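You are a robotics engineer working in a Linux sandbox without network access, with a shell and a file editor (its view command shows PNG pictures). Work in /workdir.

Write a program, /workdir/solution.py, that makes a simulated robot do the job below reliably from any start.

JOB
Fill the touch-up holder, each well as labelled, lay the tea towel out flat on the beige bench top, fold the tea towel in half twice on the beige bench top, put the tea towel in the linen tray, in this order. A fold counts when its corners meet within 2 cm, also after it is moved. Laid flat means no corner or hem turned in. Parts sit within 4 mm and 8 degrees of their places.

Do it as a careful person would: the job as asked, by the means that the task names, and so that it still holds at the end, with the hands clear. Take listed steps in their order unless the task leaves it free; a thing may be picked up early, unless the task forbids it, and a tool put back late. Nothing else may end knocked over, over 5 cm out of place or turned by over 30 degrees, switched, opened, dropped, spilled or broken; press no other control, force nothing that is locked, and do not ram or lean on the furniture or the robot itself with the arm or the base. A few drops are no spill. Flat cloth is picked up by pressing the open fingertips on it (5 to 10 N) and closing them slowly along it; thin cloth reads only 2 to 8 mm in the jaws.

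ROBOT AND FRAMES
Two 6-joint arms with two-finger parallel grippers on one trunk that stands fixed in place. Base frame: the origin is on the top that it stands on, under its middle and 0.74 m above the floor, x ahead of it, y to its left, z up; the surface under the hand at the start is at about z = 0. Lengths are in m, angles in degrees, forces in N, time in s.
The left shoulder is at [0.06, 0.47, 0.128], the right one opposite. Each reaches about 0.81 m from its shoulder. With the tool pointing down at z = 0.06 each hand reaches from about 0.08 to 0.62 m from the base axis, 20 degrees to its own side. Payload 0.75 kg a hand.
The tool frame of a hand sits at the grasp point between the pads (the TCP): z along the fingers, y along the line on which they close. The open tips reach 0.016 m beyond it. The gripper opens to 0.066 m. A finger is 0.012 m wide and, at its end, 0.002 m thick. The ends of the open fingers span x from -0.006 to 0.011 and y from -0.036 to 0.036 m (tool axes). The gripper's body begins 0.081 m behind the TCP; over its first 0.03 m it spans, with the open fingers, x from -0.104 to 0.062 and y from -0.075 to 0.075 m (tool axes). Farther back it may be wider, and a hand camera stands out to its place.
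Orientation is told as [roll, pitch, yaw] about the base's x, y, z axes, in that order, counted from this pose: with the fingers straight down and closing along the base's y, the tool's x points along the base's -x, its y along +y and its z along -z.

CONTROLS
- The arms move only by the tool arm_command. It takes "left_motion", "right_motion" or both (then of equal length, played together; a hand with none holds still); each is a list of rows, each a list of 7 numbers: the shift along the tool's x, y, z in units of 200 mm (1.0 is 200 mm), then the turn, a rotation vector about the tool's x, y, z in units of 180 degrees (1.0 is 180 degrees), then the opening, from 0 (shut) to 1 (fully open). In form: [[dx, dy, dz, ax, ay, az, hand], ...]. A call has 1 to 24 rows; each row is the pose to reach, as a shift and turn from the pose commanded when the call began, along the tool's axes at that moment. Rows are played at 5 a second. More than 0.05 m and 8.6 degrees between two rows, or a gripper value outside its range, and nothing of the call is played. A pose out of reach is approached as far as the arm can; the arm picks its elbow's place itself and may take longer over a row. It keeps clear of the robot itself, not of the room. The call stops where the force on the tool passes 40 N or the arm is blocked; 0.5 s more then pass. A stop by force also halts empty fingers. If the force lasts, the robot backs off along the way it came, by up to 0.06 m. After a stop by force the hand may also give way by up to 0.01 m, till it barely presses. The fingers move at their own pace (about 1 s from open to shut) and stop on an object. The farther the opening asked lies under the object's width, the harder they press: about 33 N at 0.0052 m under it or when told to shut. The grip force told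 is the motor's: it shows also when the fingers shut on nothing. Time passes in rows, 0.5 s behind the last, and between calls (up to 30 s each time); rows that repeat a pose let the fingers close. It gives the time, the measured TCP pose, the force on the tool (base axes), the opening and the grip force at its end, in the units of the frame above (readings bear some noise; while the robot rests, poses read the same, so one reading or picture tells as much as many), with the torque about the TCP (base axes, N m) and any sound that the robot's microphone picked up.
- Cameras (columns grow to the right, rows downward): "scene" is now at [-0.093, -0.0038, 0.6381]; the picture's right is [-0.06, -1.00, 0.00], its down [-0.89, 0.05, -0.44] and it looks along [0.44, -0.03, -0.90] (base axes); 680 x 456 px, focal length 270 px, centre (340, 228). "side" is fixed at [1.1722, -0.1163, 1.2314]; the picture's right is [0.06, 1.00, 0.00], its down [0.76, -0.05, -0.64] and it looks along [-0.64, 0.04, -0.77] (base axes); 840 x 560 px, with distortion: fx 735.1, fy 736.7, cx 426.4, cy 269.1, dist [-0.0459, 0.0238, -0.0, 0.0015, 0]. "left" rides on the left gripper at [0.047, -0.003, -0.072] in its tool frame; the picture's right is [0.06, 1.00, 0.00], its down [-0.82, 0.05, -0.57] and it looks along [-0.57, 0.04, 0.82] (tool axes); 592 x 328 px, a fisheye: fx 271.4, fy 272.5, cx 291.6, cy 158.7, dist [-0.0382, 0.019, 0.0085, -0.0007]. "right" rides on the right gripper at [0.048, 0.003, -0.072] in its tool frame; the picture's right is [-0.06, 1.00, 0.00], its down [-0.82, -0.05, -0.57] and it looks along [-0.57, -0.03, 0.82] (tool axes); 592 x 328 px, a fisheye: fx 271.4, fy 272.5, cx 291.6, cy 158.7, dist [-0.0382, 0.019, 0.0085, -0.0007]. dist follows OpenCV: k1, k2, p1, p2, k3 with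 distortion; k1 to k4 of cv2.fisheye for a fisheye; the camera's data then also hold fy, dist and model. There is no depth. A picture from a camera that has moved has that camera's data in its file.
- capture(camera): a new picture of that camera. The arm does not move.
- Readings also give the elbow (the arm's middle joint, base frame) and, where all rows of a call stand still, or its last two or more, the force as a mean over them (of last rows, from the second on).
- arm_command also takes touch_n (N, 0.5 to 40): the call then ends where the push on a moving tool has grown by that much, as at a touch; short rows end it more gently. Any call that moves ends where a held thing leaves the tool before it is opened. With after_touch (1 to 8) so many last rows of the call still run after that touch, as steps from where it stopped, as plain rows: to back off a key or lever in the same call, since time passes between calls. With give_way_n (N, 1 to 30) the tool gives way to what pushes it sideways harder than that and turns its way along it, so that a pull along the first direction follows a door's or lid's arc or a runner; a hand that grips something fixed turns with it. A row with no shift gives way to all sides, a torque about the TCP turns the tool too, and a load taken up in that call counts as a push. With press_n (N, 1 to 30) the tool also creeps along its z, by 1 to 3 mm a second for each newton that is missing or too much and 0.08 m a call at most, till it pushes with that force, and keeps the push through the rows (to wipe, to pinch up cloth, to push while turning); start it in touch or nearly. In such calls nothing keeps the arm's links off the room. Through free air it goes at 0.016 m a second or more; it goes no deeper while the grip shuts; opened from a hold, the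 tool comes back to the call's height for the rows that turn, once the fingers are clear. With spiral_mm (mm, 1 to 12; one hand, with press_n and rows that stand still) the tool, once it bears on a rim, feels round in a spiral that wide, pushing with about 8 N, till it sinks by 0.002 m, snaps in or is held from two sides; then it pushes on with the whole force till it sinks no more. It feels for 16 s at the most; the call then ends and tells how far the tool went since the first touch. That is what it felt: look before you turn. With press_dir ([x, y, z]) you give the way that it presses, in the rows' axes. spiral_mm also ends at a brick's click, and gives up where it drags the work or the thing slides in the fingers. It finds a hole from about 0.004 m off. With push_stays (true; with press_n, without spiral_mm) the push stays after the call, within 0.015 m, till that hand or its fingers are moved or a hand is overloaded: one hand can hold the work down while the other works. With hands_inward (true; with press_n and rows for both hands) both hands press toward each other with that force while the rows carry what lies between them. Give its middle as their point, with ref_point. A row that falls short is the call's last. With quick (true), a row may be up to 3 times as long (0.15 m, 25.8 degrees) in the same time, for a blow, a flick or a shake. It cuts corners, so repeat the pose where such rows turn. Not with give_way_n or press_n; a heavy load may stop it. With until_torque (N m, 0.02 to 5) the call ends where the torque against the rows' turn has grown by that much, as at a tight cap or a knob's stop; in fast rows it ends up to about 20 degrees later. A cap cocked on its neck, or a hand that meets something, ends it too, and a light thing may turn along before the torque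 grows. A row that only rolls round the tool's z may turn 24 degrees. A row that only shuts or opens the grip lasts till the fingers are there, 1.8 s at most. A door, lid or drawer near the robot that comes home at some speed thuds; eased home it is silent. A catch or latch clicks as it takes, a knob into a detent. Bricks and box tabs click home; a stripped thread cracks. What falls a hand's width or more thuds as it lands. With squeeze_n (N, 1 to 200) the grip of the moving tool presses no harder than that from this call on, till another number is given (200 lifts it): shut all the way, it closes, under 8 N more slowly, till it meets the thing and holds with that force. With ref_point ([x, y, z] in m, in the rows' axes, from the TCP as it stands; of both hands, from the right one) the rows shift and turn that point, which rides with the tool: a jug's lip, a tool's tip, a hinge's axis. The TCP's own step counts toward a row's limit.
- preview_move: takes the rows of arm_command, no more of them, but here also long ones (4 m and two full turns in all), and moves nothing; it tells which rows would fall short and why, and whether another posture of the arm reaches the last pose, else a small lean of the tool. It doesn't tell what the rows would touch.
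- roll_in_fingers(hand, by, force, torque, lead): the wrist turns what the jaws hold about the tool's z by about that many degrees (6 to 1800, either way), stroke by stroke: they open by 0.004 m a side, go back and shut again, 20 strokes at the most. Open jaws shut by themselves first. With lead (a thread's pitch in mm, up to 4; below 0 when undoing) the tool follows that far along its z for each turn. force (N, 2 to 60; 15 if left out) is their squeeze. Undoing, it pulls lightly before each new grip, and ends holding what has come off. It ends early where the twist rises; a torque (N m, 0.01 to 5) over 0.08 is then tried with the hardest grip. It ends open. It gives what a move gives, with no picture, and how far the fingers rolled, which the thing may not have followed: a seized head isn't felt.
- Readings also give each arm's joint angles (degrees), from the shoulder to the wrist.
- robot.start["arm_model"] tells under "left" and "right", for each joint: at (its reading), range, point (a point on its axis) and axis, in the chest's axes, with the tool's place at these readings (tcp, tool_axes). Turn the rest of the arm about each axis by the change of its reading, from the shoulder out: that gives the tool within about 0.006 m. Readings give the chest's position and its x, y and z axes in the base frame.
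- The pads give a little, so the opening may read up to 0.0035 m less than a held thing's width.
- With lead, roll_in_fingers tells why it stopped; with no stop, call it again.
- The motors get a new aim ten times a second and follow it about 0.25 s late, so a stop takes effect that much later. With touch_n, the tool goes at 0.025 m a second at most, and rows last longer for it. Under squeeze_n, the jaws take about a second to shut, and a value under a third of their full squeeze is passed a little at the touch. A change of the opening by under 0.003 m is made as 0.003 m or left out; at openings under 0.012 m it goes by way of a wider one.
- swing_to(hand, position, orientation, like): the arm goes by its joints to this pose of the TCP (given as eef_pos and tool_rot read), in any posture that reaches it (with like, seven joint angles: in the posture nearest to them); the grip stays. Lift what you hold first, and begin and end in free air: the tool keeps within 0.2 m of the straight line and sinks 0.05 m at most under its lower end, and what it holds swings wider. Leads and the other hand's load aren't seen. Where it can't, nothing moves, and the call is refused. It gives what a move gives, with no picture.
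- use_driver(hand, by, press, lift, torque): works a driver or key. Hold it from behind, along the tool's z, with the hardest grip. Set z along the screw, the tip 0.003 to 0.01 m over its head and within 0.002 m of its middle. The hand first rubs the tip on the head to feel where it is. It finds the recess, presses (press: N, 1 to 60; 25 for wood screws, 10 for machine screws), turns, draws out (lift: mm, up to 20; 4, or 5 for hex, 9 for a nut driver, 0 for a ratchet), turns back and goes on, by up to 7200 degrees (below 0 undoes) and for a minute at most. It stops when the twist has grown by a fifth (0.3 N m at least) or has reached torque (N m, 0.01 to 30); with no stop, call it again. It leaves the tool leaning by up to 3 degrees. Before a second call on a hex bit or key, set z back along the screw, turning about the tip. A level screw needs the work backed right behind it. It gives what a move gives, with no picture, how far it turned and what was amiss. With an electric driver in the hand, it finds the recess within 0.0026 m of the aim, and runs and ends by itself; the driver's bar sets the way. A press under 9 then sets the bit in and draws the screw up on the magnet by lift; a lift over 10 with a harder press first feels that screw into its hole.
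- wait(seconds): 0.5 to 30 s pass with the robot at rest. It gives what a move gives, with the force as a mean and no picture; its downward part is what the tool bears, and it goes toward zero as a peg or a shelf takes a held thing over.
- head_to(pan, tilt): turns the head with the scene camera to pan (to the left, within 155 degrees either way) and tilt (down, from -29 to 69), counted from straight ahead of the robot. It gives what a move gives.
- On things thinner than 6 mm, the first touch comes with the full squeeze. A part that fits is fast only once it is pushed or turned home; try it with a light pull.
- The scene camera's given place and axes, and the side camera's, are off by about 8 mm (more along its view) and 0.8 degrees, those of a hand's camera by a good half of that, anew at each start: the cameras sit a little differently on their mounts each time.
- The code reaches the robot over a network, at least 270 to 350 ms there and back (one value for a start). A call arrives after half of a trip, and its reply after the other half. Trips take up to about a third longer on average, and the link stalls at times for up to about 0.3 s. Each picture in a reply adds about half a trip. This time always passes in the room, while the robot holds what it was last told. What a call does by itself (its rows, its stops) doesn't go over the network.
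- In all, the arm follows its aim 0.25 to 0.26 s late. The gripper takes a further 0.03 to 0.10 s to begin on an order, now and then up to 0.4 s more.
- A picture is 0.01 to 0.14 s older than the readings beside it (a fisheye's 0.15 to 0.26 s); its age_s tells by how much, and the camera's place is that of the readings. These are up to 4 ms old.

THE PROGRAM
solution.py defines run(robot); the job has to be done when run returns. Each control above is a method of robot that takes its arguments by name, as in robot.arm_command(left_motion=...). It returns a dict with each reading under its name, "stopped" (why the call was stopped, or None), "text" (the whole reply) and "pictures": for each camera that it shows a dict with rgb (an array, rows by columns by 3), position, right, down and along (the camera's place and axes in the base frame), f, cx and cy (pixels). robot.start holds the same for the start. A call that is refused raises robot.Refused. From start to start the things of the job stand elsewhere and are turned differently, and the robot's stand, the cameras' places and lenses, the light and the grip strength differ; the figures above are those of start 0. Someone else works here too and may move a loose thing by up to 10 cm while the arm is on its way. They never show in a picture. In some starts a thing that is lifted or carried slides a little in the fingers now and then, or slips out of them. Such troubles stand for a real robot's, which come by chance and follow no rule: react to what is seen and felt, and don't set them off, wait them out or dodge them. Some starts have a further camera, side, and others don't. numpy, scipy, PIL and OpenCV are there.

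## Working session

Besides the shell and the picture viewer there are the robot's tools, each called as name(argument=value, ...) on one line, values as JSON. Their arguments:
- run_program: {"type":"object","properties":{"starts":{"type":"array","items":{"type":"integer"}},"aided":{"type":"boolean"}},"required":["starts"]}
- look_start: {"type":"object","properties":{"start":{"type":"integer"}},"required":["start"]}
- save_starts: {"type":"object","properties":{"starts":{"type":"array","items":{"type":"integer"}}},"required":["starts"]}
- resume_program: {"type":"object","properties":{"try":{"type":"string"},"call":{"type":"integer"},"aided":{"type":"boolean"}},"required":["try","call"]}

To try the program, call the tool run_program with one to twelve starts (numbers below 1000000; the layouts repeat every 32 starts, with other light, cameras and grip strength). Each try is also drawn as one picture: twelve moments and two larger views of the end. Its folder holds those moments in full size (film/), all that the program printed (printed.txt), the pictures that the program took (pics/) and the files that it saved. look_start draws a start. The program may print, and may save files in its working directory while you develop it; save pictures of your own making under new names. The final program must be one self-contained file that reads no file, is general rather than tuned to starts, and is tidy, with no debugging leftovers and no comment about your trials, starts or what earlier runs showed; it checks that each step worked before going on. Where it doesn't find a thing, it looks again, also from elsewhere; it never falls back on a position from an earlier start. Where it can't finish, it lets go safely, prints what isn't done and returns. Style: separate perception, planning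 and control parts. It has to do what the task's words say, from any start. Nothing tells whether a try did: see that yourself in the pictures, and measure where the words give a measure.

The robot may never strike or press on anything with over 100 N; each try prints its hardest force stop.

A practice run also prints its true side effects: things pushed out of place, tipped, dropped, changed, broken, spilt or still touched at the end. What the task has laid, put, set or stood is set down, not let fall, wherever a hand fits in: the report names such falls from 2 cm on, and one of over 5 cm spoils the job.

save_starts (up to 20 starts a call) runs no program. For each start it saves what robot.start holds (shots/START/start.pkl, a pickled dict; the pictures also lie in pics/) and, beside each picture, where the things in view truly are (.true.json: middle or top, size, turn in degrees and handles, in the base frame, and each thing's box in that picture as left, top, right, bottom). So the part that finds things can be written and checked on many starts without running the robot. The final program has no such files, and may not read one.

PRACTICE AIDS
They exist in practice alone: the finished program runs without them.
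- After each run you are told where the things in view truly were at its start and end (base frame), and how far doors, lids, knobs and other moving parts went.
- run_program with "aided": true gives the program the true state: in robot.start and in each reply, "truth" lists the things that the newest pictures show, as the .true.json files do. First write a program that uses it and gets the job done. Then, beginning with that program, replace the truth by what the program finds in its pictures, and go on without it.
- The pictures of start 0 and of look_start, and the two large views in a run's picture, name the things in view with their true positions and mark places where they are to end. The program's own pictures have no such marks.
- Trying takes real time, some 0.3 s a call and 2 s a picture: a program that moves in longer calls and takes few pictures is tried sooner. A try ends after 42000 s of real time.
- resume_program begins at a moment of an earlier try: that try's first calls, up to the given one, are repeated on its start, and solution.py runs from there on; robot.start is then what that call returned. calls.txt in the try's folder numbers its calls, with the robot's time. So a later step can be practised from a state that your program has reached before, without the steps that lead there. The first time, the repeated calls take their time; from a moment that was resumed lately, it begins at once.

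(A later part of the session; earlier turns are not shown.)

```bash
cd /workdir && ls && wc -l src/*.py && cat build.py && ls exp dev runs | head -200
```

```text
build.py
dev
exp
pics
runs
shots
solution.py
src
start0
tmp
    33 src/00_head.py
   253 src/10_geometry.py
   228 src/20_see_base.py
   153 src/21_see_holder.py
   233 src/22_see_containers.py
   183 src/23_see_towel.py
   197 src/30_plan.py
   289 src/31_plan_towel.py
   194 src/40_control.py
   196 src/41_control_cloth.py
    90 src/50_setup.py
   319 src/51_fill.py
   512 src/52_towel.py
  2880 total
import sys,glob,re
mode=sys.argv[1] if len(sys.argv)>1 else 'dev'
txt=''.join(open(f).read() for f in sorted(glob.glob('/workdir/src/*.py')))
if mode=='release':
    txt=''.join(l for l in txt.splitlines(True) if not l.rstrip().endswith('# dev'))
    open('/workdir/solution.py','w').write(txt)
else:
    open('/workdir/dev/sol.py','w').write(txt)
    if mode!='lib':
        if len(sys.argv)>2: txt+='\n\n'+open(sys.argv[2]).read()
        open('/workdir/solution.py','w').write(txt)
compile(txt,'solution.py','exec')
print('built',mode,len(txt.splitlines()),'lines')
dev:
__pycache__
base.py
both.sh
cam.py
harness.py
lg.sh
mm.py
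mv.py
sm.py
sn.py
sol.py
t10.py
t11.py
t12.py
t13.py
t14.py
t15.py
t16.py
t17.py
t18.py
t19.py
t20.py
t21.py
t22.py
t23.py
t30.py
t31.py
t32.py
t40.py
t41.py
t42.py
t43.py
t7.py
t8.py
t9.py
t_init.py
t_tips.py
t_tray.py
util.py

exp:
common.py
e1.py
e10.py
e11.py
e12.py
e13.py
e14.py
e15.py
e16.py
e17.py
e18.py
e19.py
e2.py
e20.py
e21.py
e22.py
e23.py
e24.py
e25.py
e26.py
e27.py
e28.py
e29.py
e3.py
e30.py
e31.py
e32.py
e4.py
e5.py
e6.py
e7.py
e8.py
e9.py
r1.py
r2.py
resume.py
tw.py
tw2.py
tw3.py
tw4.py
tw5.py
tw6.py
tw7.py
tw8.py
tw9.py

runs:
003_start0
004_start1
004_start3
004_start6
005_start14
006_start0
007_start0
008_start0
009_start0
009_start20
009_start7
010_start0
011_start20
011_start7
012_start12
013_start12
014_start0
014_start12
015_start0
015_start1
015_start2
015_start3
015_start4
015_start5
016_start0
016_start3
017_start3
018_start0
019_start0
020_start0
021_start0
022_start0
023_start0
024_start0
025_start0
026_start0
027_start0
028_start0
029_start0
030_start0
031_start0
032_start0
033_start0
034_start0
035_start0
036_start0
037_start0
038_start0
039_start0
040_start0
041_start0
042_start0
043_start0
044_start0
045_start0
046_start0
047_start0
048_start0
049_start0
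```

```bash
cd /workdir && cat src/52_towel.py
```

```text
# ======================================================================================
# The job: keeping the towel and the tray in sight
# ======================================================================================

STRIP_SIZE = np.array([TOWEL_SIZE[0], 0.142])
PACKET_SIZE = np.array([0.212, 0.142])
LEFTWARD, FORWARD = np.array([0.0, 1.0]), np.array([1.0, 0.0])
def corners(): return np.array(DEV.get('truth', {}).get('tea towel', {}).get('own_corners', np.zeros((4, 3))))  # dev
def tell(name):  # dev
    if 'truth' not in DEV or 'tea towel' not in DEV['truth']: return log(name)  # dev
    c = corners(); D = length(c[:, None] - c) * 1000; t = DEV['truth']['tea towel']  # dev
    log(name, 'TRUE', (c * 1000).round().astype(int).tolist(), '01 %.0f 32 %.0f 03 %.0f 12 %.0f 02 %.0f 13 %.0f' % (D[0, 1], D[3, 2], D[0, 3], D[1, 2], D[0, 2], D[1, 3]), 'open', t['lies_open'], 'top', t['top_z'])  # dev
def off(p): c = corners(); i = length(c[:, :2] - p[:2]).argmin(); return 'corner %d off %s z %.0f' % (i, ((p[:2] - c[i, :2]) * 1000).round(), c[i, 2] * 1000)  # dev
def side_shot(rig, name):  # dev
    if 'side' in rig.robot.start['pictures'] and 'truth' in DEV: show(name + '_side', rig.capture('side').rgb[60:500, 130:680]); tell(name)  # dev


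class Watch:
    """Takes the pictures in which the towel and the tray are found."""

    BENCH = Chart((0.0, -0.72), (0.66, 0.52), 0.002)

    def __init__(self, rig, stock, hands):
        self.rig, self.stock, self.hands = rig, stock, hands
        self.tray_error = np.zeros(3)

    def without_holder(self, view):
        block(view, holder_parts(self.stock.holder), margin=4)
        self.stock.hide_seated(view)
        return view

    def survey(self):
        """The towel from the head camera, after noting where the holder and the tray now are."""
        for pan in (0.0, -12.0, 12.0):
            if pan:
                self.rig.call("head_to", pan=pan, tilt=HEAD_TILT_DEGREES)
            view = self.rig.overview(bare_bench=False)
            self.stock.survey(view)
            self.note_tray(view)
            cloth = Cloth([self.without_holder(view)], self.BENCH)
            if self.hands.room and cloth.area > 0.01:
                return cloth
        raise Trouble("the towel or the tray was not found")

    def note_tray(self, view):
        tray = find_tray(view, self.stock.bench)
        if tray is not None:
            self.set_tray(moved(tray, -self.tray_error))

    def set_tray(self, tray):
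        self.hands.room = Room(self.stock.arms, self.stock.holder, tray)

    def measure_tray(self, arm):
        """Finds the tray with a hand's camera, which is more exact than the head's."""
        rough = self.hands.room.tray
        view = self.view_from(arm, at(rough.p, TRAY_HEIGHT), heading(rough.R[:, 1]), 0.36)
        tray = find_tray(view, self.stock.bench, rough.p[:2], 0.03)
        if tray is not None:
            log('  tray by hand', ((tray.p - rough.p) * 1000).round(), 'true', DEV.get('truth', {}).get('tray', {}).get('top'), tray.p)  # dev
            self.tray_error = self.tray_error + rough.p - tray.p
            self.set_tray(tray)

    def from_head(self):
        return Cloth([self.without_holder(self.rig.overview(bare_bench=False))], self.BENCH)

    def view_from(self, arm, point, yaw, distance):
        """A picture of a point from above, with the hand at a yaw or half a turn from it."""
        pose = plan_look(arm.kinematics, self.hands.room, point, yaw, distance)
        if pose is None:
            raise Trouble(f"the {arm.side} hand cannot get a view")
        self.hands.go_to(arm, pose, FULL_GAP)
        return self.view_here(arm)

    def view_here(self, arm):
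        return self.without_holder(self.rig.look(arm, bare_bench=False))

    def tip_closely(self, arm, tip, yaw):
        """A tip of the towel as a hand's camera shows it."""
        view = self.view_from(arm, at(tip.p, 0.0), yaw, 0.2)
        cloth = Cloth([view], Chart.around(tip.p, 0.1, 0.001))
        seen = cloth.tip_near(tip.p, -tip.inward, 0.035)
        show('tip_' + arm.side, draw_cloth(cloth, [seen] if seen else [], marks=[tip.p] + list(corners())))  # dev
        if seen is None or seen.angle > 2.9:
            raise Trouble("the towel's corner is not where it was")
        log('  tip', arm.side, seen.p, 'angle %.0f' % np.degrees(seen.angle), off(seen.p), 'head', off(tip.p))  # dev
        return seen

    def from_both_ends(self, slab, z=0.003):
        """A piece that lies across before the robot, each end as the hand on that side sees it."""
        slab = slab.facing(LEFTWARD)
        views = []
        for arm, end in zip(self.rig.arms, (1, -1)):
            inward = -end * slab.along
            views.append(self.view_from(arm, at(slab.place(end, 0) + 0.05 * inward, 0.0), heading(inward), 0.25))
        return Cloth(views, Chart.around(slab.centre, 0.28, 0.001), z)

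    def from_above(self, arm, slab, distance, z):
        """A folded piece in one picture of a hand's camera."""
        view = self.view_from(arm, at(slab.centre, z), heading(left_of(slab.along)), distance)
        return Cloth([view], Chart.around(slab.centre, slab.size[0] / 2 + 0.05, 0.001), z)

    def fold_line_at(self, arm, place, inward):
        """Where the plaid's middle line meets the hem under a hovering hand, or else the given place."""
        cloth = Cloth([self.view_here(arm)], Chart.around(place, 0.08, 0.0005))
        if cloth.distance_to(np.array([place + 0.02 * inward]))[0] > 0.005:
            raise Trouble("the towel is not where it was")
        found = cloth.line_at_hem(place, inward)
        show('line_' + arm.side, draw_cloth(cloth, marks=[place] + ([] if found is None else [found])))  # dev
        log('  line', arm.side, None if found is None else (np.array([(found - place) @ left_of(inward), (found - place) @ inward]) * 1000).round(1))  # dev
        return place if found is None or length(found - place) > 0.016 else found


# ======================================================================================
# The job: laying the towel flat
# ======================================================================================

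Pinch = namedtuple("Pinch", "inset gap press")


class Spreading:
    """Opens the crumpled towel and lays it out by a long hem."""

    EAR_PINCHES = [Pinch(0.024, 0.038, 6), Pinch(0.032, 0.050, 7), Pinch(0.042, 0.064, 8)]
    CORNER_PINCHES = [Pinch(0.035, 0.050, 6), Pinch(0.039, 0.058, 7.5), Pinch(0.044, 0.064, 9)]
    DRAG_X = 0.25

    def __init__(self, rig, hands, watch):
        self.rig, self.hands, self.watch = rig, hands, watch
        self.openings = self.lays = self.held_side = 0

    def advance(self, cloth):
        """Lays the towel out anew by a long hem if one shows and that still helps, or else opens it up."""
        middle = cloth.points.mean(axis=0)

        def cost(hem):
            fault, left, right = hem
            return fault + 0.03 * (np.sign(left.p[0] + right.p[0] - 2 * middle[0]) == self.held_side)

        hems = [hem for hem in sorted(long_hems(cloth), key=cost) if self.can_take(hem[1:])]
        log('  hems', [(round(cost(h), 3), off(h[1].p), off(h[2].p)) for h in hems])  # dev
        if hems and self.lays < 4:
            self.lays += 1
            self.take_hem(hems[0][1:])
            self.lay_out(middle)
        else:
            self.lays = self.held_side = 0
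            self.open_up(cloth)

    # Taking hold

    def pinch_pose(self, arm, tip, pinch, exactly):
        """Exactly: closing along the corner's middle line, which leaves it flat; else across the tip."""
        across, slack = (tip.inward, 30) if exactly else (left_of(tip.inward), 90)
        spot = at(tip.p + pinch.inset * tip.inward, 0.0)
        return plan_pinch(arm.kinematics, self.hands.room, spot, across, pinch.gap, slack,
                          self.hands.hand(self.rig.other(arm)))

    def can_take(self, tips):
        return all(self.pinch_pose(arm, tip, self.CORNER_PINCHES[0], True) for arm, tip in zip(self.rig.arms, tips))

    def take(self, arm, tip, exactly):
        """Pinches the towel at a tip, deeper and harder at each try."""
        hands = self.hands
        for pinch in self.CORNER_PINCHES if exactly else self.EAR_PINCHES:
            pose = self.pinch_pose(arm, tip, pinch, exactly)
            if pose is not None:
                tip = self.watch.tip_closely(arm, tip, yaw_of(pose.R))
                pose = self.pinch_pose(arm, tip, pinch, exactly)
            if pose is None:
                raise Trouble("the towel's corner is out of reach")
            hands.go_to(arm, moved(pose, HOVER * UP), pinch.gap)
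            hands.touch(arm, pose)
            if exactly:
                hands.level(arm, pinch.press)
            hands.shut([arm], pinch.press)
            hands.rise([arm], 0.03)
            log('  TAKE', arm.side, pinch, 'gap', arm.gap, 'lean %.0f' % np.degrees(np.arccos(-pose.R[2, 2])))  # dev
            if arm.gap > EMPTY_GAP:
                return
        raise Trouble("the towel's corner could not be pinched")

    def take_hem(self, tips):
        for arm, tip in zip(self.rig.arms, tips):
            self.take(arm, tip, exactly=True)

    # Opening up

    def open_up(self, cloth):
        """Gets hold of two opposite corners, then of the two ends of a long hem, and lays the towel out."""
        arm, tip = self.first_tip(cloth)
        self.take(arm, tip, exactly=False)
        for _ in range(3):
            other = self.rig.other(arm)
            self.take(other, self.trail(arm), exactly=False)
            if self.stretch() > 0.44:
                break
            self.drop_end(arm)
            arm = other
        else:
            raise Trouble("no two opposite corners of the towel were found")
        self.lay_diagonal()
        self.hands.let_go([self.rig.right])
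        self.hands.park(self.rig.right)
        cloth = self.watch.from_head()
        held = self.rig.left.tip[:2]
        tips = [tip for tip in cloth.tips() if 0.33 < length(tip.p - held) < 0.45 and tip.p[0] > held[0] + 0.1]
        show('diagonal', draw_cloth(cloth, cloth.tips())); tell('diagonal'); log([(off(t.p), round(length(t.p - held), 3)) for t in cloth.tips()])  # dev
        if not tips:
            raise Trouble("the towel's third corner does not show")
        self.take(self.rig.right, max(tips, key=lambda tip: length(tip.p - held) + tip.p[0]), exactly=True)
        self.lay_out(cloth.points.mean(axis=0))

    def first_tip(self, cloth):
        """A hand and a tip that sticks out of the heap toward the robot; another one each time."""
        middle = cloth.points.mean(axis=0)
        options = []
        for tip in sorted(cloth.tips(), key=lambda tip: 0.3 * tip.p[0] - length(tip.p - middle)):
            arms = sorted(self.rig.arms, key=lambda arm: length(tip.p - arm.kinematics.shoulder[:2] * [1, 1]))
            options += itertools.islice(((arm, tip) for arm in arms
                                         if self.pinch_pose(arm, tip, self.EAR_PINCHES[0], False)), 1)
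        if not options:
            raise Trouble("no corner of the towel is within reach")
        self.openings += 1
        return options[(self.openings - 1) // 2 % len(options)]

    def trail(self, arm):
        """Lets the towel hang from a hand and drags it to that side; returns the lowest corner, which trails."""
        hands, lane, side = self.hands, self.hands.room.lane, -arm.kinematics.mirror
        top = np.array([self.DRAG_X, lane - 0.04 * side, 0.54])
        turned = wrap(np.pi / 2 - yaw_of(arm.aim.R), np.pi)
        rising = [top * share + at(arm.tip, 0.0) * (1 - share) + height * UP
                  for share, height in ((0.0, 0.10), (0.5, 0.06), (1.0, 0.0))]
        hands.carry({arm: holding_route(hands.hand(arm), rising, turned)}, speed=0.18, rest=6)
        hang = hanging_length(self.watch.from_head(), self.rig.head_camera.p, arm.tip)
        log('  hang %.3f' % hang, 'true %.3f' % (arm.tip[2] - corners()[:, 2].min()), arm.tip); side_shot(self.rig, 'hang')  # dev
        course = [(self.DRAG_X, lane + side * aside, max(hang - drop, 0.07))
                  for aside, drop in ((-0.08, -0.02), (0.04, 0.09), (0.24, 0.28))]
        hands.carry({arm: holding_route(hands.hand(arm), course)}, speed=0.12, rest=2)
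        cloth, away = self.watch.from_head(), -side * LEFTWARD
        tip = cloth.tip_near(cloth.points[(cloth.points @ away).argmax()], away) if cloth.area else None
        show('trail', draw_cloth(cloth, [tip] if tip else [])); side_shot(self.rig, 'trail')  # dev
        if tip is None:
            raise Trouble("the towel's trailing corner does not show")
        return tip

    def stretch(self):
        """Raises both hands and draws the cloth between them taut; returns its length."""
        hands, (left, right) = self.hands, self.rig.arms
        half = min(length(left.tip - right.tip), 0.38) / 2
        routes = []
        for arm, side in ((left, 1), (right, -1)):
            goal = np.array([0.36, hands.room.lane + side * half, 0.34])
            on_the_way = arm.tip + [0.4, 0.4, 0.5] * (goal - arm.tip)
            routes.append(holding_route(hands.hand(arm), [on_the_way, goal], wrap(np.pi / 2 - yaw_of(arm.aim.R), np.pi)))
        hands.carry_pair(routes, speed=0.15, rest=2)
        span = hands.pull_taut(0.005, 0.50)
        side_shot(self.rig, 'taut')  # dev
        return span

    def drop_end(self, arm):
        """One of the two raised hands lets go and makes way."""
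        self.rig.grip([arm], 0.05, rows=4)
        self.rig.move(arm, moved(arm.aim, at(-0.07 * arm.kinematics.mirror * LEFTWARD, 0.03)), speed=0.08)
        self.hands.park(arm)

    def lay_diagonal(self):
        lane = self.hands.room.lane
        middles = [(0.45, lane, 0.275), (0.38, lane, 0.19), (0.2, lane, 0.045)]
        self.hands.carry_pair(pair_routes(self.hands.both(), middles), speed=0.12, rest=1)

    # Laying out

    def lay_out(self, middle):
        """Lifts the held hem till the towel hangs free, and lays it down with that hem last."""
        hands, arms = self.hands, self.rig.arms
        way = self.held_side = 1 if arms[0].tip[0] + arms[1].tip[0] > 2 * middle[0] - 0.08 else -1
        hands.carry_pair(plan_hem_lift(hands.room, hands.both(), way), speed=0.15, rest=2)
        hands.pull_taut(0.005, 0.42)
        side_shot(self.rig, 'hem')  # dev
        start = np.mean([tip_of(arm.aim) for arm in arms], axis=0)
        routes = pair_routes(hands.both(), hem_lay(start, way))
        hands.carry_pair([route[:-3] for route in routes], speed=0.1)
        hands.lay({arm: route[-1:] for arm, route in zip(arms, routes)})
        side_shot(self.rig, 'laid')  # dev
        hands.let_go(arms)

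    def inspect(self, rough):
        """The towel's outline if it lies flat, once its corners are smoothed; None if it does not."""
        for last in (False, False, True):
            cloth = self.watch.from_both_ends(rough)
            if cloth.area < 0.05:
                return None
            slab = cloth.slab().facing(LEFTWARD)
            short = cloth.distance_to(slab.corners())
            show('flat', cv2.resize(draw_cloth(cloth, slab=slab, marks=corners()), None, fx=1, fy=1)); tell('inspect'); log('  size', (slab.size * 1000).round(), 'short', (short * 1000).round(), 'shortfall %.0f' % (slab.shortfall * 1000), 'turn %.1f' % np.degrees(heading(slab.along) - np.pi / 2))  # dev
            if (np.abs(slab.size - TOWEL_SIZE) > 0.012).any() or slab.shortfall > 0.025:
                return None
            if (slab.size > TOWEL_SIZE - 0.008).all() and slab.shortfall <= (0.009 if last else 0.007):
                return slab
            if last or short.max() < 0.006:
                return None
            for corner, missing in zip(slab.corners(), short):
                if missing > 0.005:
                    self.smooth(slab, corner)
        return None

    def smooth(self, slab, corner):
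        """Smooths a corner by opening the fingers while they press on it."""
        axes = np.array([slab.along, left_of(slab.along)])
        shares = np.sign(axes @ (slab.centre - corner))
        arm, inward = self.rig.left if shares[0] < 0 else self.rig.right, unit(shares @ axes)
        self.hands.park(self.rig.other(arm))
        pose = plan_pinch(arm.kinematics, self.hands.room, at(corner + 0.035 * inward, 0.0), inward, FULL_GAP, 15)
        if pose is not None:
            self.hands.go_to(arm, moved(pose, HOVER * UP), 0.03)
            self.hands.touch(arm, pose)
            self.hands.level(arm, 5)
            self.hands.spread([arm], FULL_GAP, 5)
            self.hands.rise([arm], 0.04)


# ======================================================================================
# The job: folding the towel and putting it in the tray
# ======================================================================================

class Folding:
    """Folds by lifting the fold's line, so that the two halves hang together, and laying them down."""

    def __init__(self, rig, hands, watch):
        self.rig, self.hands, self.watch = rig, hands, watch

    def plan(self, fold, *ends):
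        return plan_fold([arm.kinematics for arm in self.rig.arms], self.hands.room, fold, np.array(ends))

    def fold(self, fold, plan):
        hands, arms, ends = self.hands, self.rig.arms, plan.ends
        for arm, pinch in zip(arms, plan.pinches):
            hands.go_to(arm, moved(pinch, HOVER * UP), fold.gap)
        inward = unit(ends[::-1] - ends)
        found = np.array([self.watch.fold_line_at(*each) for each in zip(arms, ends, inward)])
        c = corners()[:, :2]; log('  true ends', [(((c[i] + c[j]) / 2 - e) * 1000).round(1) for e, (i, j) in zip(found, sorted([(0, 1), (3, 2)], key=lambda ij: -c[list(ij), 1].sum()))]) if fold is FIRST_FOLD else None  # dev
        for arm, pinch, shift in zip(arms, plan.pinches, at(found - ends, 0.0)):
            hands.touch_exactly(arm, moved(pinch, shift))
            hands.level(arm, fold.press)
        hands.shut(arms, fold.press)
        base = moved(plan.base, at((found - ends).mean(axis=0), 0.0))
        holds = {arm: relative(base, arm.pose) for arm in arms}
        log('  shut', [arm.gap for arm in arms])  # dev
        hands.rise(arms, 0.03)
        log('  gaps', [arm.gap for arm in arms])  # dev
        if min(arm.gap for arm in arms) < fold.least_gap:
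            self.put_back(fold, plan)
            raise Trouble("the fold's line was not pinched")
        hands.carry({arm: [compose(frame, hold) for frame in plan.lift] for arm, hold in holds.items()}, 0.1, rest=3)
        hands.pull_taut(0.003, length(found[0] - found[1]) + 0.01)
        side_shot(self.rig, 'fold_hang')  # dev
        holds = {arm: relative(plan.lift[-1], arm.aim) for arm in arms}
        hands.lay({arm: [compose(frame, hold) for frame in plan.lay] for arm, hold in holds.items()})
        side_shot(self.rig, 'fold_down')  # dev
        for arm in arms:
            hands.slip_off(arm, 0.03 * at(unit((arm.tip - self.rig.other(arm).tip)[:2]), 0.0))

    def put_back(self, fold, plan):
        """Sets pinched cloth down again and smooths it."""
        for arm in self.rig.arms:
            self.hands.touch(arm, raised(arm.pose, arm.pose.p[2] - arm.tip[2] + 0.003))
        self.hands.spread(self.rig.arms, fold.gap + 0.01, 4)
        self.hands.rise(self.rig.arms, 0.04)

    def turn_strip(self, slab):
        """Slides the once-folded towel to where the second fold is made."""
        now, goal = slab.facing(LEFTWARD - FORWARD).pose(), place_for_second_fold(self.hands.room)
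        contacts = {self.rig.left: np.array([0.15, 0.03]), self.rig.right: np.array([-0.16, -0.03])}
        self.hands.slide({arm: plan_slide(arm.kinematics, now, goal, contact) for arm, contact in contacts.items()}, 2)

    def inspect_strip(self, rough):
        """The once-folded towel's outline if its halves lie on each other, or else None."""
        cloth = self.watch.from_above(self.rig.right, rough, 0.28, 0.005)
        if cloth.area < 0.02:
            return None
        slab = cloth.slab().facing(FORWARD)
        show('strip', draw_cloth(cloth, slab=slab, marks=corners())); tell('strip'); log('  size', (slab.size * 1000).round(), 'shortfall %.0f' % (slab.shortfall * 1000), 'turn %.1f' % np.degrees(wrap(heading(slab.along), np.pi)), slab.centre)  # dev
        return slab if (np.abs(slab.size - STRIP_SIZE) < 0.012).all() else None

    def inspect_packet(self, rough, z):
        """The twice-folded towel's outline if its layers lie on each other, or else None."""
        cloth = self.watch.from_above(self.rig.right, rough, 0.22, z + 0.008)
        if cloth.area < 0.01:
            return None
        slab = cloth.slab().facing(FORWARD)
        show('packet', draw_cloth(cloth, slab=slab, marks=corners())); tell('packet'); log('  size', (slab.size * 1000).round(), 'shortfall %.0f' % (slab.shortfall * 1000), 'turn %.1f' % np.degrees(heading(slab.along)), slab.centre)  # dev
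        return slab if (np.abs(slab.size - PACKET_SIZE) < 0.02).all() else None

    def put_in_tray(self, slab):
        """Scoops the packet up by its fold and lays it in the tray, or first slides it to where that can be done."""
        hands, arm = self.hands, self.rig.right
        outward = -slab.along
        scoop = plan_scoop(arm.kinematics, hands.room, slab.place(-1, 0) + 0.005 * left_of(slab.along), outward)
        if scoop is None:
            goal = flat_pose((0.27 + PACKET_SIZE[0] / 2, hands.room.lane - 0.06), heading(slab.along))
            hands.slide({arm: plan_slide(arm.kinematics, slab.pose(), goal, np.zeros(2))}, 3)
            return
        self.watch.measure_tray(arm)
        hands.scoop(arm, scoop)
        log('  scooped', arm.gap)  # dev
        if arm.gap < 0.003:
            hands.slip_off(arm)
            raise Trouble("the folded towel was not taken by all its layers")
        hold = hands.hand(arm)._replace(pose=arm.pose)
        hands.carry({arm: in_steps([arm.aim] + plan_carry(hold, hands.room.tray, outward)[0])}, 0.1, rest=3)
        side_shot(self.rig, 'carry')  # dev
        self.watch.note_tray(self.rig.overview(bare_bench=False))
        _, beyond, lay = plan_carry(hold, hands.room.tray, outward)
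        hands.carry({arm: in_steps([arm.aim, beyond])}, 0.12, rest=4)
        hands.lay({arm: lay})
        side_shot(self.rig, 'in_tray')  # dev
        hands.slip_off(arm)


# ======================================================================================
# The job as a whole
# ======================================================================================

class TowelJob:
    """Looks how far the towel has got, takes the next step, and starts over if the folds are spoilt."""

    STEPS = 30

    def __init__(self, rig, stock):
        self.rig, self.hands = rig, ClothHands(rig)
        self.watch = Watch(rig, stock, self.hands)
        self.spreading = Spreading(rig, self.hands, self.watch)
        self.folding = Folding(rig, self.hands, self.watch)
        self.folds = 0

    def run(self):
        for _ in range(self.STEPS):
            cloth = self.watch.survey()
            try:
                done = self.step(cloth)
            except Trouble as trouble:
                log('TROUBLE', trouble); side_shot(self.rig, 'trouble')  # dev
                done = False
                self.hands.give_up_hold()
            self.hands.park(*self.rig.arms)
            if done:
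                return
        raise Trouble("the towel is not " + ["laid flat and folded", "folded twice", "in the tray"][self.folds])

    def step(self, cloth):
        """Takes one step; true if the job is found done."""
        slab = cloth.slab()
        show('survey', draw_cloth(cloth, cloth.tips(), slab)); tell('STEP folds %d' % self.folds); log('  head size', (slab.size * 1000).round(), 'shortfall %.0f' % (slab.shortfall * 1000), 'area %.3f' % cloth.area, slab.centre, 'lane %.3f' % self.hands.room.lane)  # dev
        if (np.abs(slab.size - [TOWEL_SIZE, STRIP_SIZE, PACKET_SIZE][self.folds]) > 0.035).any():
            self.folds = 0
            self.spreading.advance(cloth)
        elif self.folds == 0:
            self.fold_if_flat(cloth, slab)
        elif self.folds == 1:
            self.fold_again(slab)
        else:
            return self.stow(slab)
        return False

    def fold_if_flat(self, cloth, rough):
        slab = self.spreading.inspect(rough) if rough.shortfall < 0.04 and abs(rough.along[1]) > 0.9 else None
        plan = slab and self.folding.plan(FIRST_FOLD, slab.place(1, 0), slab.place(-1, 0))
        if plan is None:
            self.hands.park(*self.rig.arms)
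            self.spreading.advance(self.watch.from_head())
        else:
            self.folding.fold(FIRST_FOLD, plan)
            self.folds = 1

    def fold_again(self, rough):
        if abs(rough.along[0]) < 0.97:
            return self.folding.turn_strip(rough)
        slab = self.folding.inspect_strip(rough)
        plan = slab and self.folding.plan(SECOND_FOLD, slab.place(0, 1), slab.place(0, -1))
        if slab is None:
            self.folds = 0
        elif plan is None:
            self.folding.turn_strip(slab)
        else:
            self.folding.fold(SECOND_FOLD, plan)
            self.folds = 2

    def stow(self, rough):
        in_tray = self.hands.room.in_tray(rough.centre)
        slab = self.folding.inspect_packet(rough, TRAY_FLOOR * in_tray)
        if slab is None or (in_tray and not self.hands.room.in_tray(slab.corners()).all()):
            self.folds = 0
        elif in_tray:
            return True
        else:
            self.folding.put_in_tray(slab)
        return False


def run(robot):
    rig = Rig(robot)
    try:
        filling = Filling(rig, *set_up(rig))
        dump('cal', dict(arms=[(a.kinematics.joint_errors, tuple(a.mount)) for a in rig.arms], head=tuple(rig.head_camera), holder=tuple(filling.stock.holder), bench=filling.stock.bench))  # dev
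        filling.run()
        log('FILLED')  # dev
        TowelJob(rig, filling.stock).run()
        print("Done: the holder is filled, and the towel lies folded twice in the tray.")
    except Trouble as trouble:
        print(f"Not done: {trouble}.")
```

```bash
cd /workdir && cat src/23_see_towel.py src/41_control_cloth.py
```

```text
# ======================================================================================
# Perception: the towel and the tray
# ======================================================================================

TOWEL_SIZE = np.array([0.435, 0.295])
PLAID_PITCH = 0.040
TRAY_HALF = np.array([0.1485, 0.1185])
TRAY_HEIGHT = 0.030
TRAY_FLOOR = 0.004

Tip = namedtuple("Tip", "p inward angle")


class Slab(namedtuple("Slab", "centre along size shortfall")):
    """The rectangle round a piece of cloth; shortfall is the farthest that the cloth stays inside its border."""

    def place(self, along, across):
        """The point at these shares, from -1 to 1, of the half length and the half width."""
        return self.centre + (along * self.size[0] * self.along + across * self.size[1] * left_of(self.along)) / 2

    def corners(self):
        return np.array([self.place(*shares) for shares in ((1, 1), (-1, 1), (-1, -1), (1, -1))])

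    def facing(self, way):
        """The same slab with its long axis pointing to the side of a direction."""
        return self._replace(along=self.along * np.copysign(1.0, self.along @ way))

    def pose(self):
        return flat_pose(self.centre, heading(self.along))


class Cloth:
    """The towel as seen from straight above; each place is taken from the nearest camera that sees it."""

    def __init__(self, views, chart, z=0.003):
        self.chart = chart
        self.colours = np.zeros(chart.shape + (3,), np.float32)
        nearest = np.full(chart.shape, np.inf)
        for view in views:
            colours, seen = chart.draw(view, view.colour, z)
            distance = np.where(seen, length(chart.places - view.pose.p[:2]), np.inf)
            self.colours[distance < nearest] = colours[distance < nearest]
            nearest = np.minimum(nearest, distance)
        self.seen = np.isfinite(nearest)
        blue, _ = blue_tint(self.colours)
        near_blue = ndimage.distance_transform_edt(blue < 0.04) * chart.cell < 0.008
        labels, _ = ndimage.label(ndimage.binary_opening((blue > -0.07) & near_blue & self.seen))
        blue_areas = np.bincount(labels[blue > 0.04], minlength=labels.max() + 1) * chart.cell ** 2
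        self.mask = ndimage.binary_fill_holes((labels > 0) & (blue_areas[labels] > 0.0006))
        self.points = chart.places[self.mask]
        self.area = len(self.points) * chart.cell ** 2
        DEV['cloth'] = self  # dev

    def tip_near(self, place, outward, reach=0.05):
        """The point of cloth that sticks out most near a place, or None if there is no cloth."""
        radius = 0.035
        points = self.points[length(self.points - place) < reach + radius]
        if (length(points - place) < reach).sum() < 20:
            return None
        for _ in range(4):
            near = points[length(points - place) < reach]
            ahead = near @ outward
            tip = near[ahead > ahead.max() - 0.001].mean(axis=0)
            behind = points[length(points - tip) < radius]
            outward = unit(tip - behind.mean(axis=0))
        return Tip(tip, -outward, 2 * len(behind) * (self.chart.cell / radius) ** 2)

    def tips(self):
        """The corners of the outline."""
        cells = int(0.03 / self.chart.cell)
        disc = (length(np.stack(np.indices((2 * cells + 1,) * 2), axis=-1) - cells) <= cells).astype(np.float32)
        share = cv2.filter2D((self.mask | ~self.seen).astype(np.float32), -1, disc / disc.sum())
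        share[~self.mask] = 1.0
        tips = []
        for place in self.chart.places[(share == ndimage.minimum_filter(share, 2 * cells + 1)) & (share < 0.42)]:
            around = self.points[length(self.points - place) < 0.03].mean(axis=0)
            tip = self.tip_near(place, unit(place - around), 0.02)
            if tip and all(length(tip.p - other.p) > 0.02 for other in tips):
                tips.append(tip)
        return tips

    def distance_to(self, places):
        """How far places are from the cloth; nil where they are hidden."""
        return self.chart.read(ndimage.distance_transform_edt(self.seen & ~self.mask) * self.chart.cell, places)

    def slab(self):
        centre, size, degrees = cv2.minAreaRect(self.points.astype(np.float32))
        along = direction(np.radians(degrees + 90 * (size[1] > size[0])))
        slab = Slab(np.array(centre), along, np.sort(size)[::-1], 0.0)
        corners = slab.corners()
        border = np.linspace(corners, np.roll(corners, 1, axis=0), 40)
        return slab._replace(shortfall=self.distance_to(border).max())

    def line_at_hem(self, place, inward):
        """Where the plaid's white line that runs inward from near a place meets the hem; None if none shows."""
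        offsets = np.arange(-PLAID_PITCH / 2, PLAID_PITCH / 2, 0.0005)
        depths = np.arange(0.008, 0.07, 0.002)
        inner = ndimage.binary_erosion(self.mask, iterations=int(0.003 / self.chart.cell))
        redness = self.colours[..., 0] / np.maximum(self.colours[..., 2], 1.0)
        best = (0.12, None, None)
        for slant in np.radians(np.arange(-8, 9, 2)):
            way = direction(heading(inward) + slant)
            places = place + offsets[:, None, None] * left_of(way) + depths[:, None] * way
            valid = self.chart.read(inner, places) > 0.99
            count = valid.sum(axis=1)
            profile = (self.chart.read(redness, places) * valid).sum(axis=1) / np.maximum(count, 1)
            if (count > 8).mean() > 0.6:
                rise = ndimage.gaussian_filter1d(np.where(count > 8, profile - np.median(profile[count > 8]), 0.0), 4)
                if rise.max() > best[0]:
                    best = (rise.max(), place + offsets[rise.argmax()] * left_of(way), way)
        _, start, way = best
        if start is None:
            return None
        line = start + np.arange(-0.03, 0.03, 0.0005)[:, None] * way
        covered = self.chart.read(self.mask, line) > 0.5
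        return line[covered.argmax()] if covered.any() and not covered[0] else None


def long_hems(cloth):
    """Pairs of tips, the left one first, that look like the ends of a long hem, each with its faultiness."""
    pairs = []
    for left, right in itertools.combinations(sorted(cloth.tips(), key=lambda tip: -tip.p[1]), 2):
        span, hem = length(left.p - right.p), unit(left.p - right.p)
        aside = (cloth.points - right.p) @ left_of(hem)
        outside = (aside * np.sign(aside.mean()) < -0.025).mean()
        if 0.35 < span < TOWEL_SIZE[0] + 0.025 and hem[1] > 0.45 and outside < 0.2:
            blunt = sum(abs(tip.angle - np.pi / 2) for tip in (left, right))
            pairs.append((max(TOWEL_SIZE[0] - span, 0.0) + 0.02 * blunt + 0.2 * outside, left, right))
    return pairs


def hanging_length(cloth, eye, hand):
    """How far the towel hangs down from a hand, by the nearest point of its outline as drawn on the bench."""
    nearest = cloth.points[:, 0].min(initial=cloth.chart.places[..., 0].max())
    lowest = eye[2] * (1 - (hand[0] - 0.01 - eye[0]) / (nearest - eye[0]))
    return np.clip(hand[2] - lowest, 0.25, 0.5)


def tray_parts(tray):
    sides = np.array([-1, 1])
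    return [placed(tray, box(TRAY_HALF[0] * sides, TRAY_HALF[1] * sides, (0.0, TRAY_HEIGHT)))]


def search_tray(view, bench, centre, reach, yaws, cell):
    """The tray's pose within reach of a place, by its pale inside and its bright rim, and how well they show."""
    stamp = Chart.around((0, 0), 0.21, cell)
    chart = Chart.around(centre, reach + 0.21, cell)
    colours, seen = chart.draw(view, view.colour, TRAY_HEIGHT)
    blue, _ = blue_tint(colours)
    light = np.log(colours.sum(axis=-1) + 30)
    over_bench = view.on_level(view.project(at(chart.places, TRAY_HEIGHT)), 0.0)[..., 0] < bench[0] - 0.01
    seen = ndimage.binary_erosion(seen, iterations=3) & (blue < 0.0)
    pale = np.clip((blue + 0.105) / 0.02, -1, 1) * (seen & over_bench)
    bright = np.clip((light - ndimage.gaussian_filter(light, 0.004 / cell)) / 0.04, -1, 1) * seen
    best = (-np.inf, None)
    for yaw in yaws:
        out = (np.abs(stamp.places @ about_z(yaw)[:2, :2]) - TRAY_HALF).max(axis=-1)
        zones = [(pale, (out < -0.004) & (out > -0.04), 0.25), (pale, (out > 0.004) & (out < 0.035), -0.25),
                 (bright, np.abs(out) <= max(cell / 2, 0.001), 0.5)]
        score = sum(weight * cv2.matchTemplate(feature.astype(np.float32), (zone / zone.sum()).astype(np.float32),
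                                               cv2.TM_CCORR) for feature, zone, weight in zones)
        index = np.unravel_index(score.argmax(), score.shape)
        if score[index] > best[0]:
            best = (score[index], flat_pose(chart.low + cell * np.array(index) - stamp.low, yaw))
    return best[1], best[0]


def find_tray(view, bench, centre=(0.38, -0.46), reach=0.2):
    """The tray's pose, with its long side about along x, or None."""
    rough, _ = search_tray(view, bench, centre, reach, np.radians(np.arange(-24, 25, 4)), 0.004)
    yaws = heading(rough.R[:, 0]) + np.radians(np.arange(-3, 3.1, 1))
    tray, score = search_tray(view, bench, rough.p, 0.016, yaws, 0.002)
    log('  tray', tray.p, '%.1f %.2f' % (np.degrees(heading(tray.R[:, 0])), score))  # dev
    return tray if score > 0.25 else None
def draw_cloth(cloth, tips=(), slab=None, marks=(), size=360):  # dev
    im = np.clip(cloth.colours, 0, 255).astype(np.uint8).copy(); im[cloth.mask ^ ndimage.binary_erosion(cloth.mask)] = (255, 0, 0)  # dev
    P = lambda p: tuple(int(round(x)) for x in ((np.asarray(p)[:2] - cloth.chart.low) / cloth.chart.cell)[::-1])  # dev
    for t in tips: cv2.line(im, P(t.p), P(t.p + 0.03 * t.inward), (0, 255, 0), 1)  # dev
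    if slab is not None: cv2.polylines(im, [np.array([P(c) for c in slab.corners()])], True, (255, 255, 0), 1)  # dev
    for m in marks: cv2.circle(im, P(m), 3, (255, 0, 255), 1)  # dev
    return im[::-1, ::-1]  # dev


# ======================================================================================
# Control: touching, pinching and laying cloth
# ======================================================================================

EMPTY_GAP = 0.0009


class ClothHands:
    """The moves of the two hands on cloth."""

    def __init__(self, rig):
        self.rig, self.room = rig, None

    @staticmethod
    def hand(arm):
        return Hand(arm.kinematics, arm.aim)

    def both(self):
        return [self.hand(arm) for arm in self.rig.arms]

    def go_to(self, arm, goal, gap):
        route = plan_transfer(self.room, self.hand(arm), goal, max(gap, arm.gap), self.hand(self.rig.other(arm)))
        stopped = self.rig.move(arm, *route, gap=gap, rest=2)
        self.rig.regain_command(arm)
        if stopped:
            raise Trouble(f"the {arm.side} arm was stopped on its way")

    def park(self, *arms):
        for arm in sorted(arms, key=lambda arm: arm.kinematics.mirror * arm.tip[1]):
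            goal = parking_pose(arm.kinematics)
            if length(arm.aim.p - goal.p) > 0.03:
                self.go_to(arm, goal, FULL_GAP)

    def rise(self, arms, height):
        self.rig.travel({arm: [moved(arm.aim, height * UP)] for arm in arms}, speed=0.1, rest=1)
        for arm in arms:
            self.rig.regain_command(arm)

    # Taking hold

    def touch(self, arm, goal):
        """Comes down from over the goal till the fingertips bear."""
        self.rig.home_in(arm, moved(goal, 0.018 * UP), speed=0.05)
        self.rig.home_in(arm, moved(goal, -0.012 * UP), touch_n=5)

    def touch_exactly(self, arm, goal):
        """Touches down, and again while the fingers are off the goal along the line on which they close."""
        across, shift = goal.R[:, 1], np.zeros(3)
        for attempt in range(4):
            self.touch(arm, moved(goal, shift))
            miss = (arm.tip - tip_of(goal)) @ across
            log('   touch', arm.side, 'miss %.1f' % (miss * 1000), ((arm.tip - tip_of(goal)) * 1000).round(1))  # dev
            if abs(miss) < 0.0018 + 0.0005 * attempt or attempt == 3:
                return
            shift -= 0.8 * miss * across
            self.rise([arm], HOVER)

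    def press(self, arm, force, tilt=0.0):
        """Presses the fingertips down, after tilting the line between them by an angle; the push stays."""
        goal = pivoted(arm.command, tip_of(arm.command), np.append(np.zeros(3), tilt * self.tilt_axis(arm.command)))
        self.rig.play({arm: [goal] * 3}, {arm: [arm.told_gap] * 3}, press_n=force, press_dir=arm.down, push_stays=True)

    @staticmethod
    def tilt_axis(pose):
        return unit(np.cross(pose.R[:, 1], UP))

    def level(self, arm, force):
        """Presses, and tilts the hand till both fingertips bear about alike."""
        step, limits, nudge = 0.0, {}, np.radians(0.35)
        hist = []  # dev
        for attempt in range(7):
            self.press(arm, force, step)
            tilt = np.arcsin(arm.pose.R[2, 1])
            lopsided = -(arm.torque @ self.tilt_axis(arm.pose)) / max(arm.force[2], 3.0) / (arm.gap / 2)
            hist.append('%.2f/%.2f/%.0f' % (np.degrees(tilt), lopsided, arm.force[2]))  # dev
            side, step = np.sign(lopsided), 0.0
            if abs(lopsided) < 0.5:
                if arm.force[2] <= 0.5 * force:
                    continue
                if abs(tilt) < 0.02:
                    break
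            limits[side] = tilt
            if len(limits) == 2:
                step = -side * np.clip(np.ptp(list(limits.values())) / 2, 0.002, 0.008)
            else:
                step = -side * max(tilt * side + 0.5 * nudge, nudge * (1 + 0.5 * attempt))
        log('   level', arm.side, *hist, 'at', arm.tip)  # dev

    def shut(self, arms, force):
        """Closes the fingers slowly along the cloth while they press on it."""
        for _ in range(5):
            rows = max(1, int(max(arm.gap for arm in arms) / 0.004))
            way = dict(press_dir=arms[0].down) if len(arms) == 1 else {}
            if not self.rig.grip(arms, 0.0, rows=rows, press_n=force, **way):
                return

    def spread(self, arms, gap, force):
        """Opens the fingers while they press on the cloth, which smooths it between them."""
        way = dict(press_dir=arms[0].down) if len(arms) == 1 else {}
        self.rig.grip(arms, gap, rows=9, press_n=force, **way)

    # Moving with the cloth

    def check_hold(self, arms):
        if any(arm.gap < EMPTY_GAP for arm in arms):
            raise Trouble("the towel slipped out of the fingers")

    def carry(self, routes, speed, rest=0):
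        """Takes holding hands along their routes."""
        stopped = self.rig.travel(routes, speed=speed, rest=rest)
        self.check_hold(routes)
        if stopped:
            raise Trouble("an arm was stopped with the towel")

    def carry_pair(self, routes, speed, rest=0):
        self.carry(dict(zip(self.rig.arms, routes)), speed, rest)

    def lay(self, routes):
        """Takes holding hands through their poses one by one, making up for how far they sag."""
        for poses in zip(*routes.values()):
            sags = [np.clip(arm.aim.p[2] - arm.pose.p[2], -0.005, 0.025) for arm in routes]
            self.carry({arm: [moved(pose, sag * UP)] for arm, pose, sag in zip(routes, poses, sags)}, speed=0.08)
            log('     lay', *[(arm.tip * 1000).round() for arm in routes], 'want z %.0f' % (tip_of(poses[0])[2] * 1000), *[arm.gap for arm in routes])  # dev

    def pull_taut(self, step, longest):
        """Draws the holding hands apart till the cloth holds them back, and eases off; returns their span."""
        left, right = self.rig.arms
        lags = []
        spans = []  # dev
        while length(left.tip - right.tip) < longest and len(lags) < 25:
            outward = at(unit((left.tip - right.tip)[:2]), 0.0)
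            self.carry_pair([[moved(left.aim, step * outward)], [moved(right.aim, -step * outward)]], 0.03, rest=1)
            lags.append((left.command.p - left.read.p - right.command.p + right.read.p) @ outward)
            spans.append(length(left.tip - right.tip))  # dev
            if len(lags) > 2 and lags[-1] - min(lags[1:][-5:]) > 0.9 * step:
                self.carry_pair([[moved(left.aim, -0.002 * outward)], [moved(right.aim, 0.002 * outward)]], 0.03)
                break
        log('   pull', np.round(spans, 3), np.round(lags, 4) * 1000, left.gap, right.gap)  # dev
        return length(left.tip - right.tip)

    def slide(self, routes, force):
        """Sets shut fingers on the cloth at the start of their routes and drags it along."""
        for arm, route in routes.items():
            self.go_to(arm, moved(route[0], HOVER * UP), 0.0)
        for arm, route in routes.items():
            self.touch(arm, route[0])
        misses = {arm: arm.tip - tip_of(route[0]) for arm, route in routes.items()}
        for poses in list(zip(*routes.values()))[1:]:
            steps = {arm: [moved(pose, at(misses[arm], arm.tip[2] - tip_of(pose)[2]))] for arm, pose in zip(routes, poses)}
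            if self.rig.travel(steps, speed=0.06, press_n=force):
                raise Trouble("an arm was stopped while it slid the towel")
        self.rise(list(routes), 0.04)

    def scoop(self, arm, scoop):
        """Slides the lower finger under a fold's edge and shuts the upper one onto it."""
        self.go_to(arm, moved(scoop.before, HOVER * UP), SCOOP_GAP)
        self.touch(arm, scoop.before)
        self.rig.grip([arm], SCOOP_GAP, rows=3, press_n=2, press_dir=arm.down)
        shares = np.arange(1, 9) / 8
        ahead = at(scoop.under.p - arm.pose.p, 0.0)
        self.rig.play({arm: [moved(arm.command, share * ahead) for share in shares]}, {arm: [SCOOP_GAP] * 8},
                      press_n=2, press_dir=arm.down)
        log('   under', ((arm.pose.p - scoop.under.p) * 1000).round(1))  # dev
        self.rig.play({arm: [moved(arm.command, share * (scoop.shut.p - scoop.under.p)) for share in shares]},
                      {arm: SCOOP_GAP * (1 - shares)})
        self.rig.grip([arm], 0.0, rows=3)

    # Letting go

    def let_go(self, arms):
        self.rig.grip(arms, 0.05, rows=4)
        self.rise(arms, 0.08)

    def slip_off(self, arm, aside=0.0):
        """Lets go of a fold's edge that lies on the bench, and draws the fingers out of it."""
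        self.rig.regain_command(arm)
        self.rig.move(arm, moved(arm.aim, 0.012 * UP), speed=0.01, gap=0.04)
        self.rig.move(arm, moved(arm.aim, aside - 0.04 * arm.aim.R[:, 2]), speed=0.04, rest=1)

    def give_up_hold(self):
        """Lowers whatever the hands still hold onto the lane, and lets go."""
        shut = [arm for arm in self.rig.arms if arm.told_gap == 0]
        routes = {}
        for arm in shut:
            if arm.tip[2] > 0.06 and arm.gap > EMPTY_GAP:
                self.rig.regain_command(arm)
                lane = self.room.lane
                place = np.clip(arm.tip[:2], [0.2, lane - 0.2], [0.4, lane + 0.18])
                routes[arm] = holding_route(self.hand(arm), [at(place, max(0.7 * arm.tip[2], 0.06)), at(place, 0.05)])
        if routes:
            self.rig.travel(routes, speed=0.12)
        if shut:
            self.rig.travel({arm: [moved(arm.aim, 0.012 * UP)] for arm in shut}, speed=0.01, gap=0.04)
        self.rise([arm for arm in self.rig.arms if arm.tip[2] < 0.08] or shut or self.rig.arms[:1], 0.05)
```

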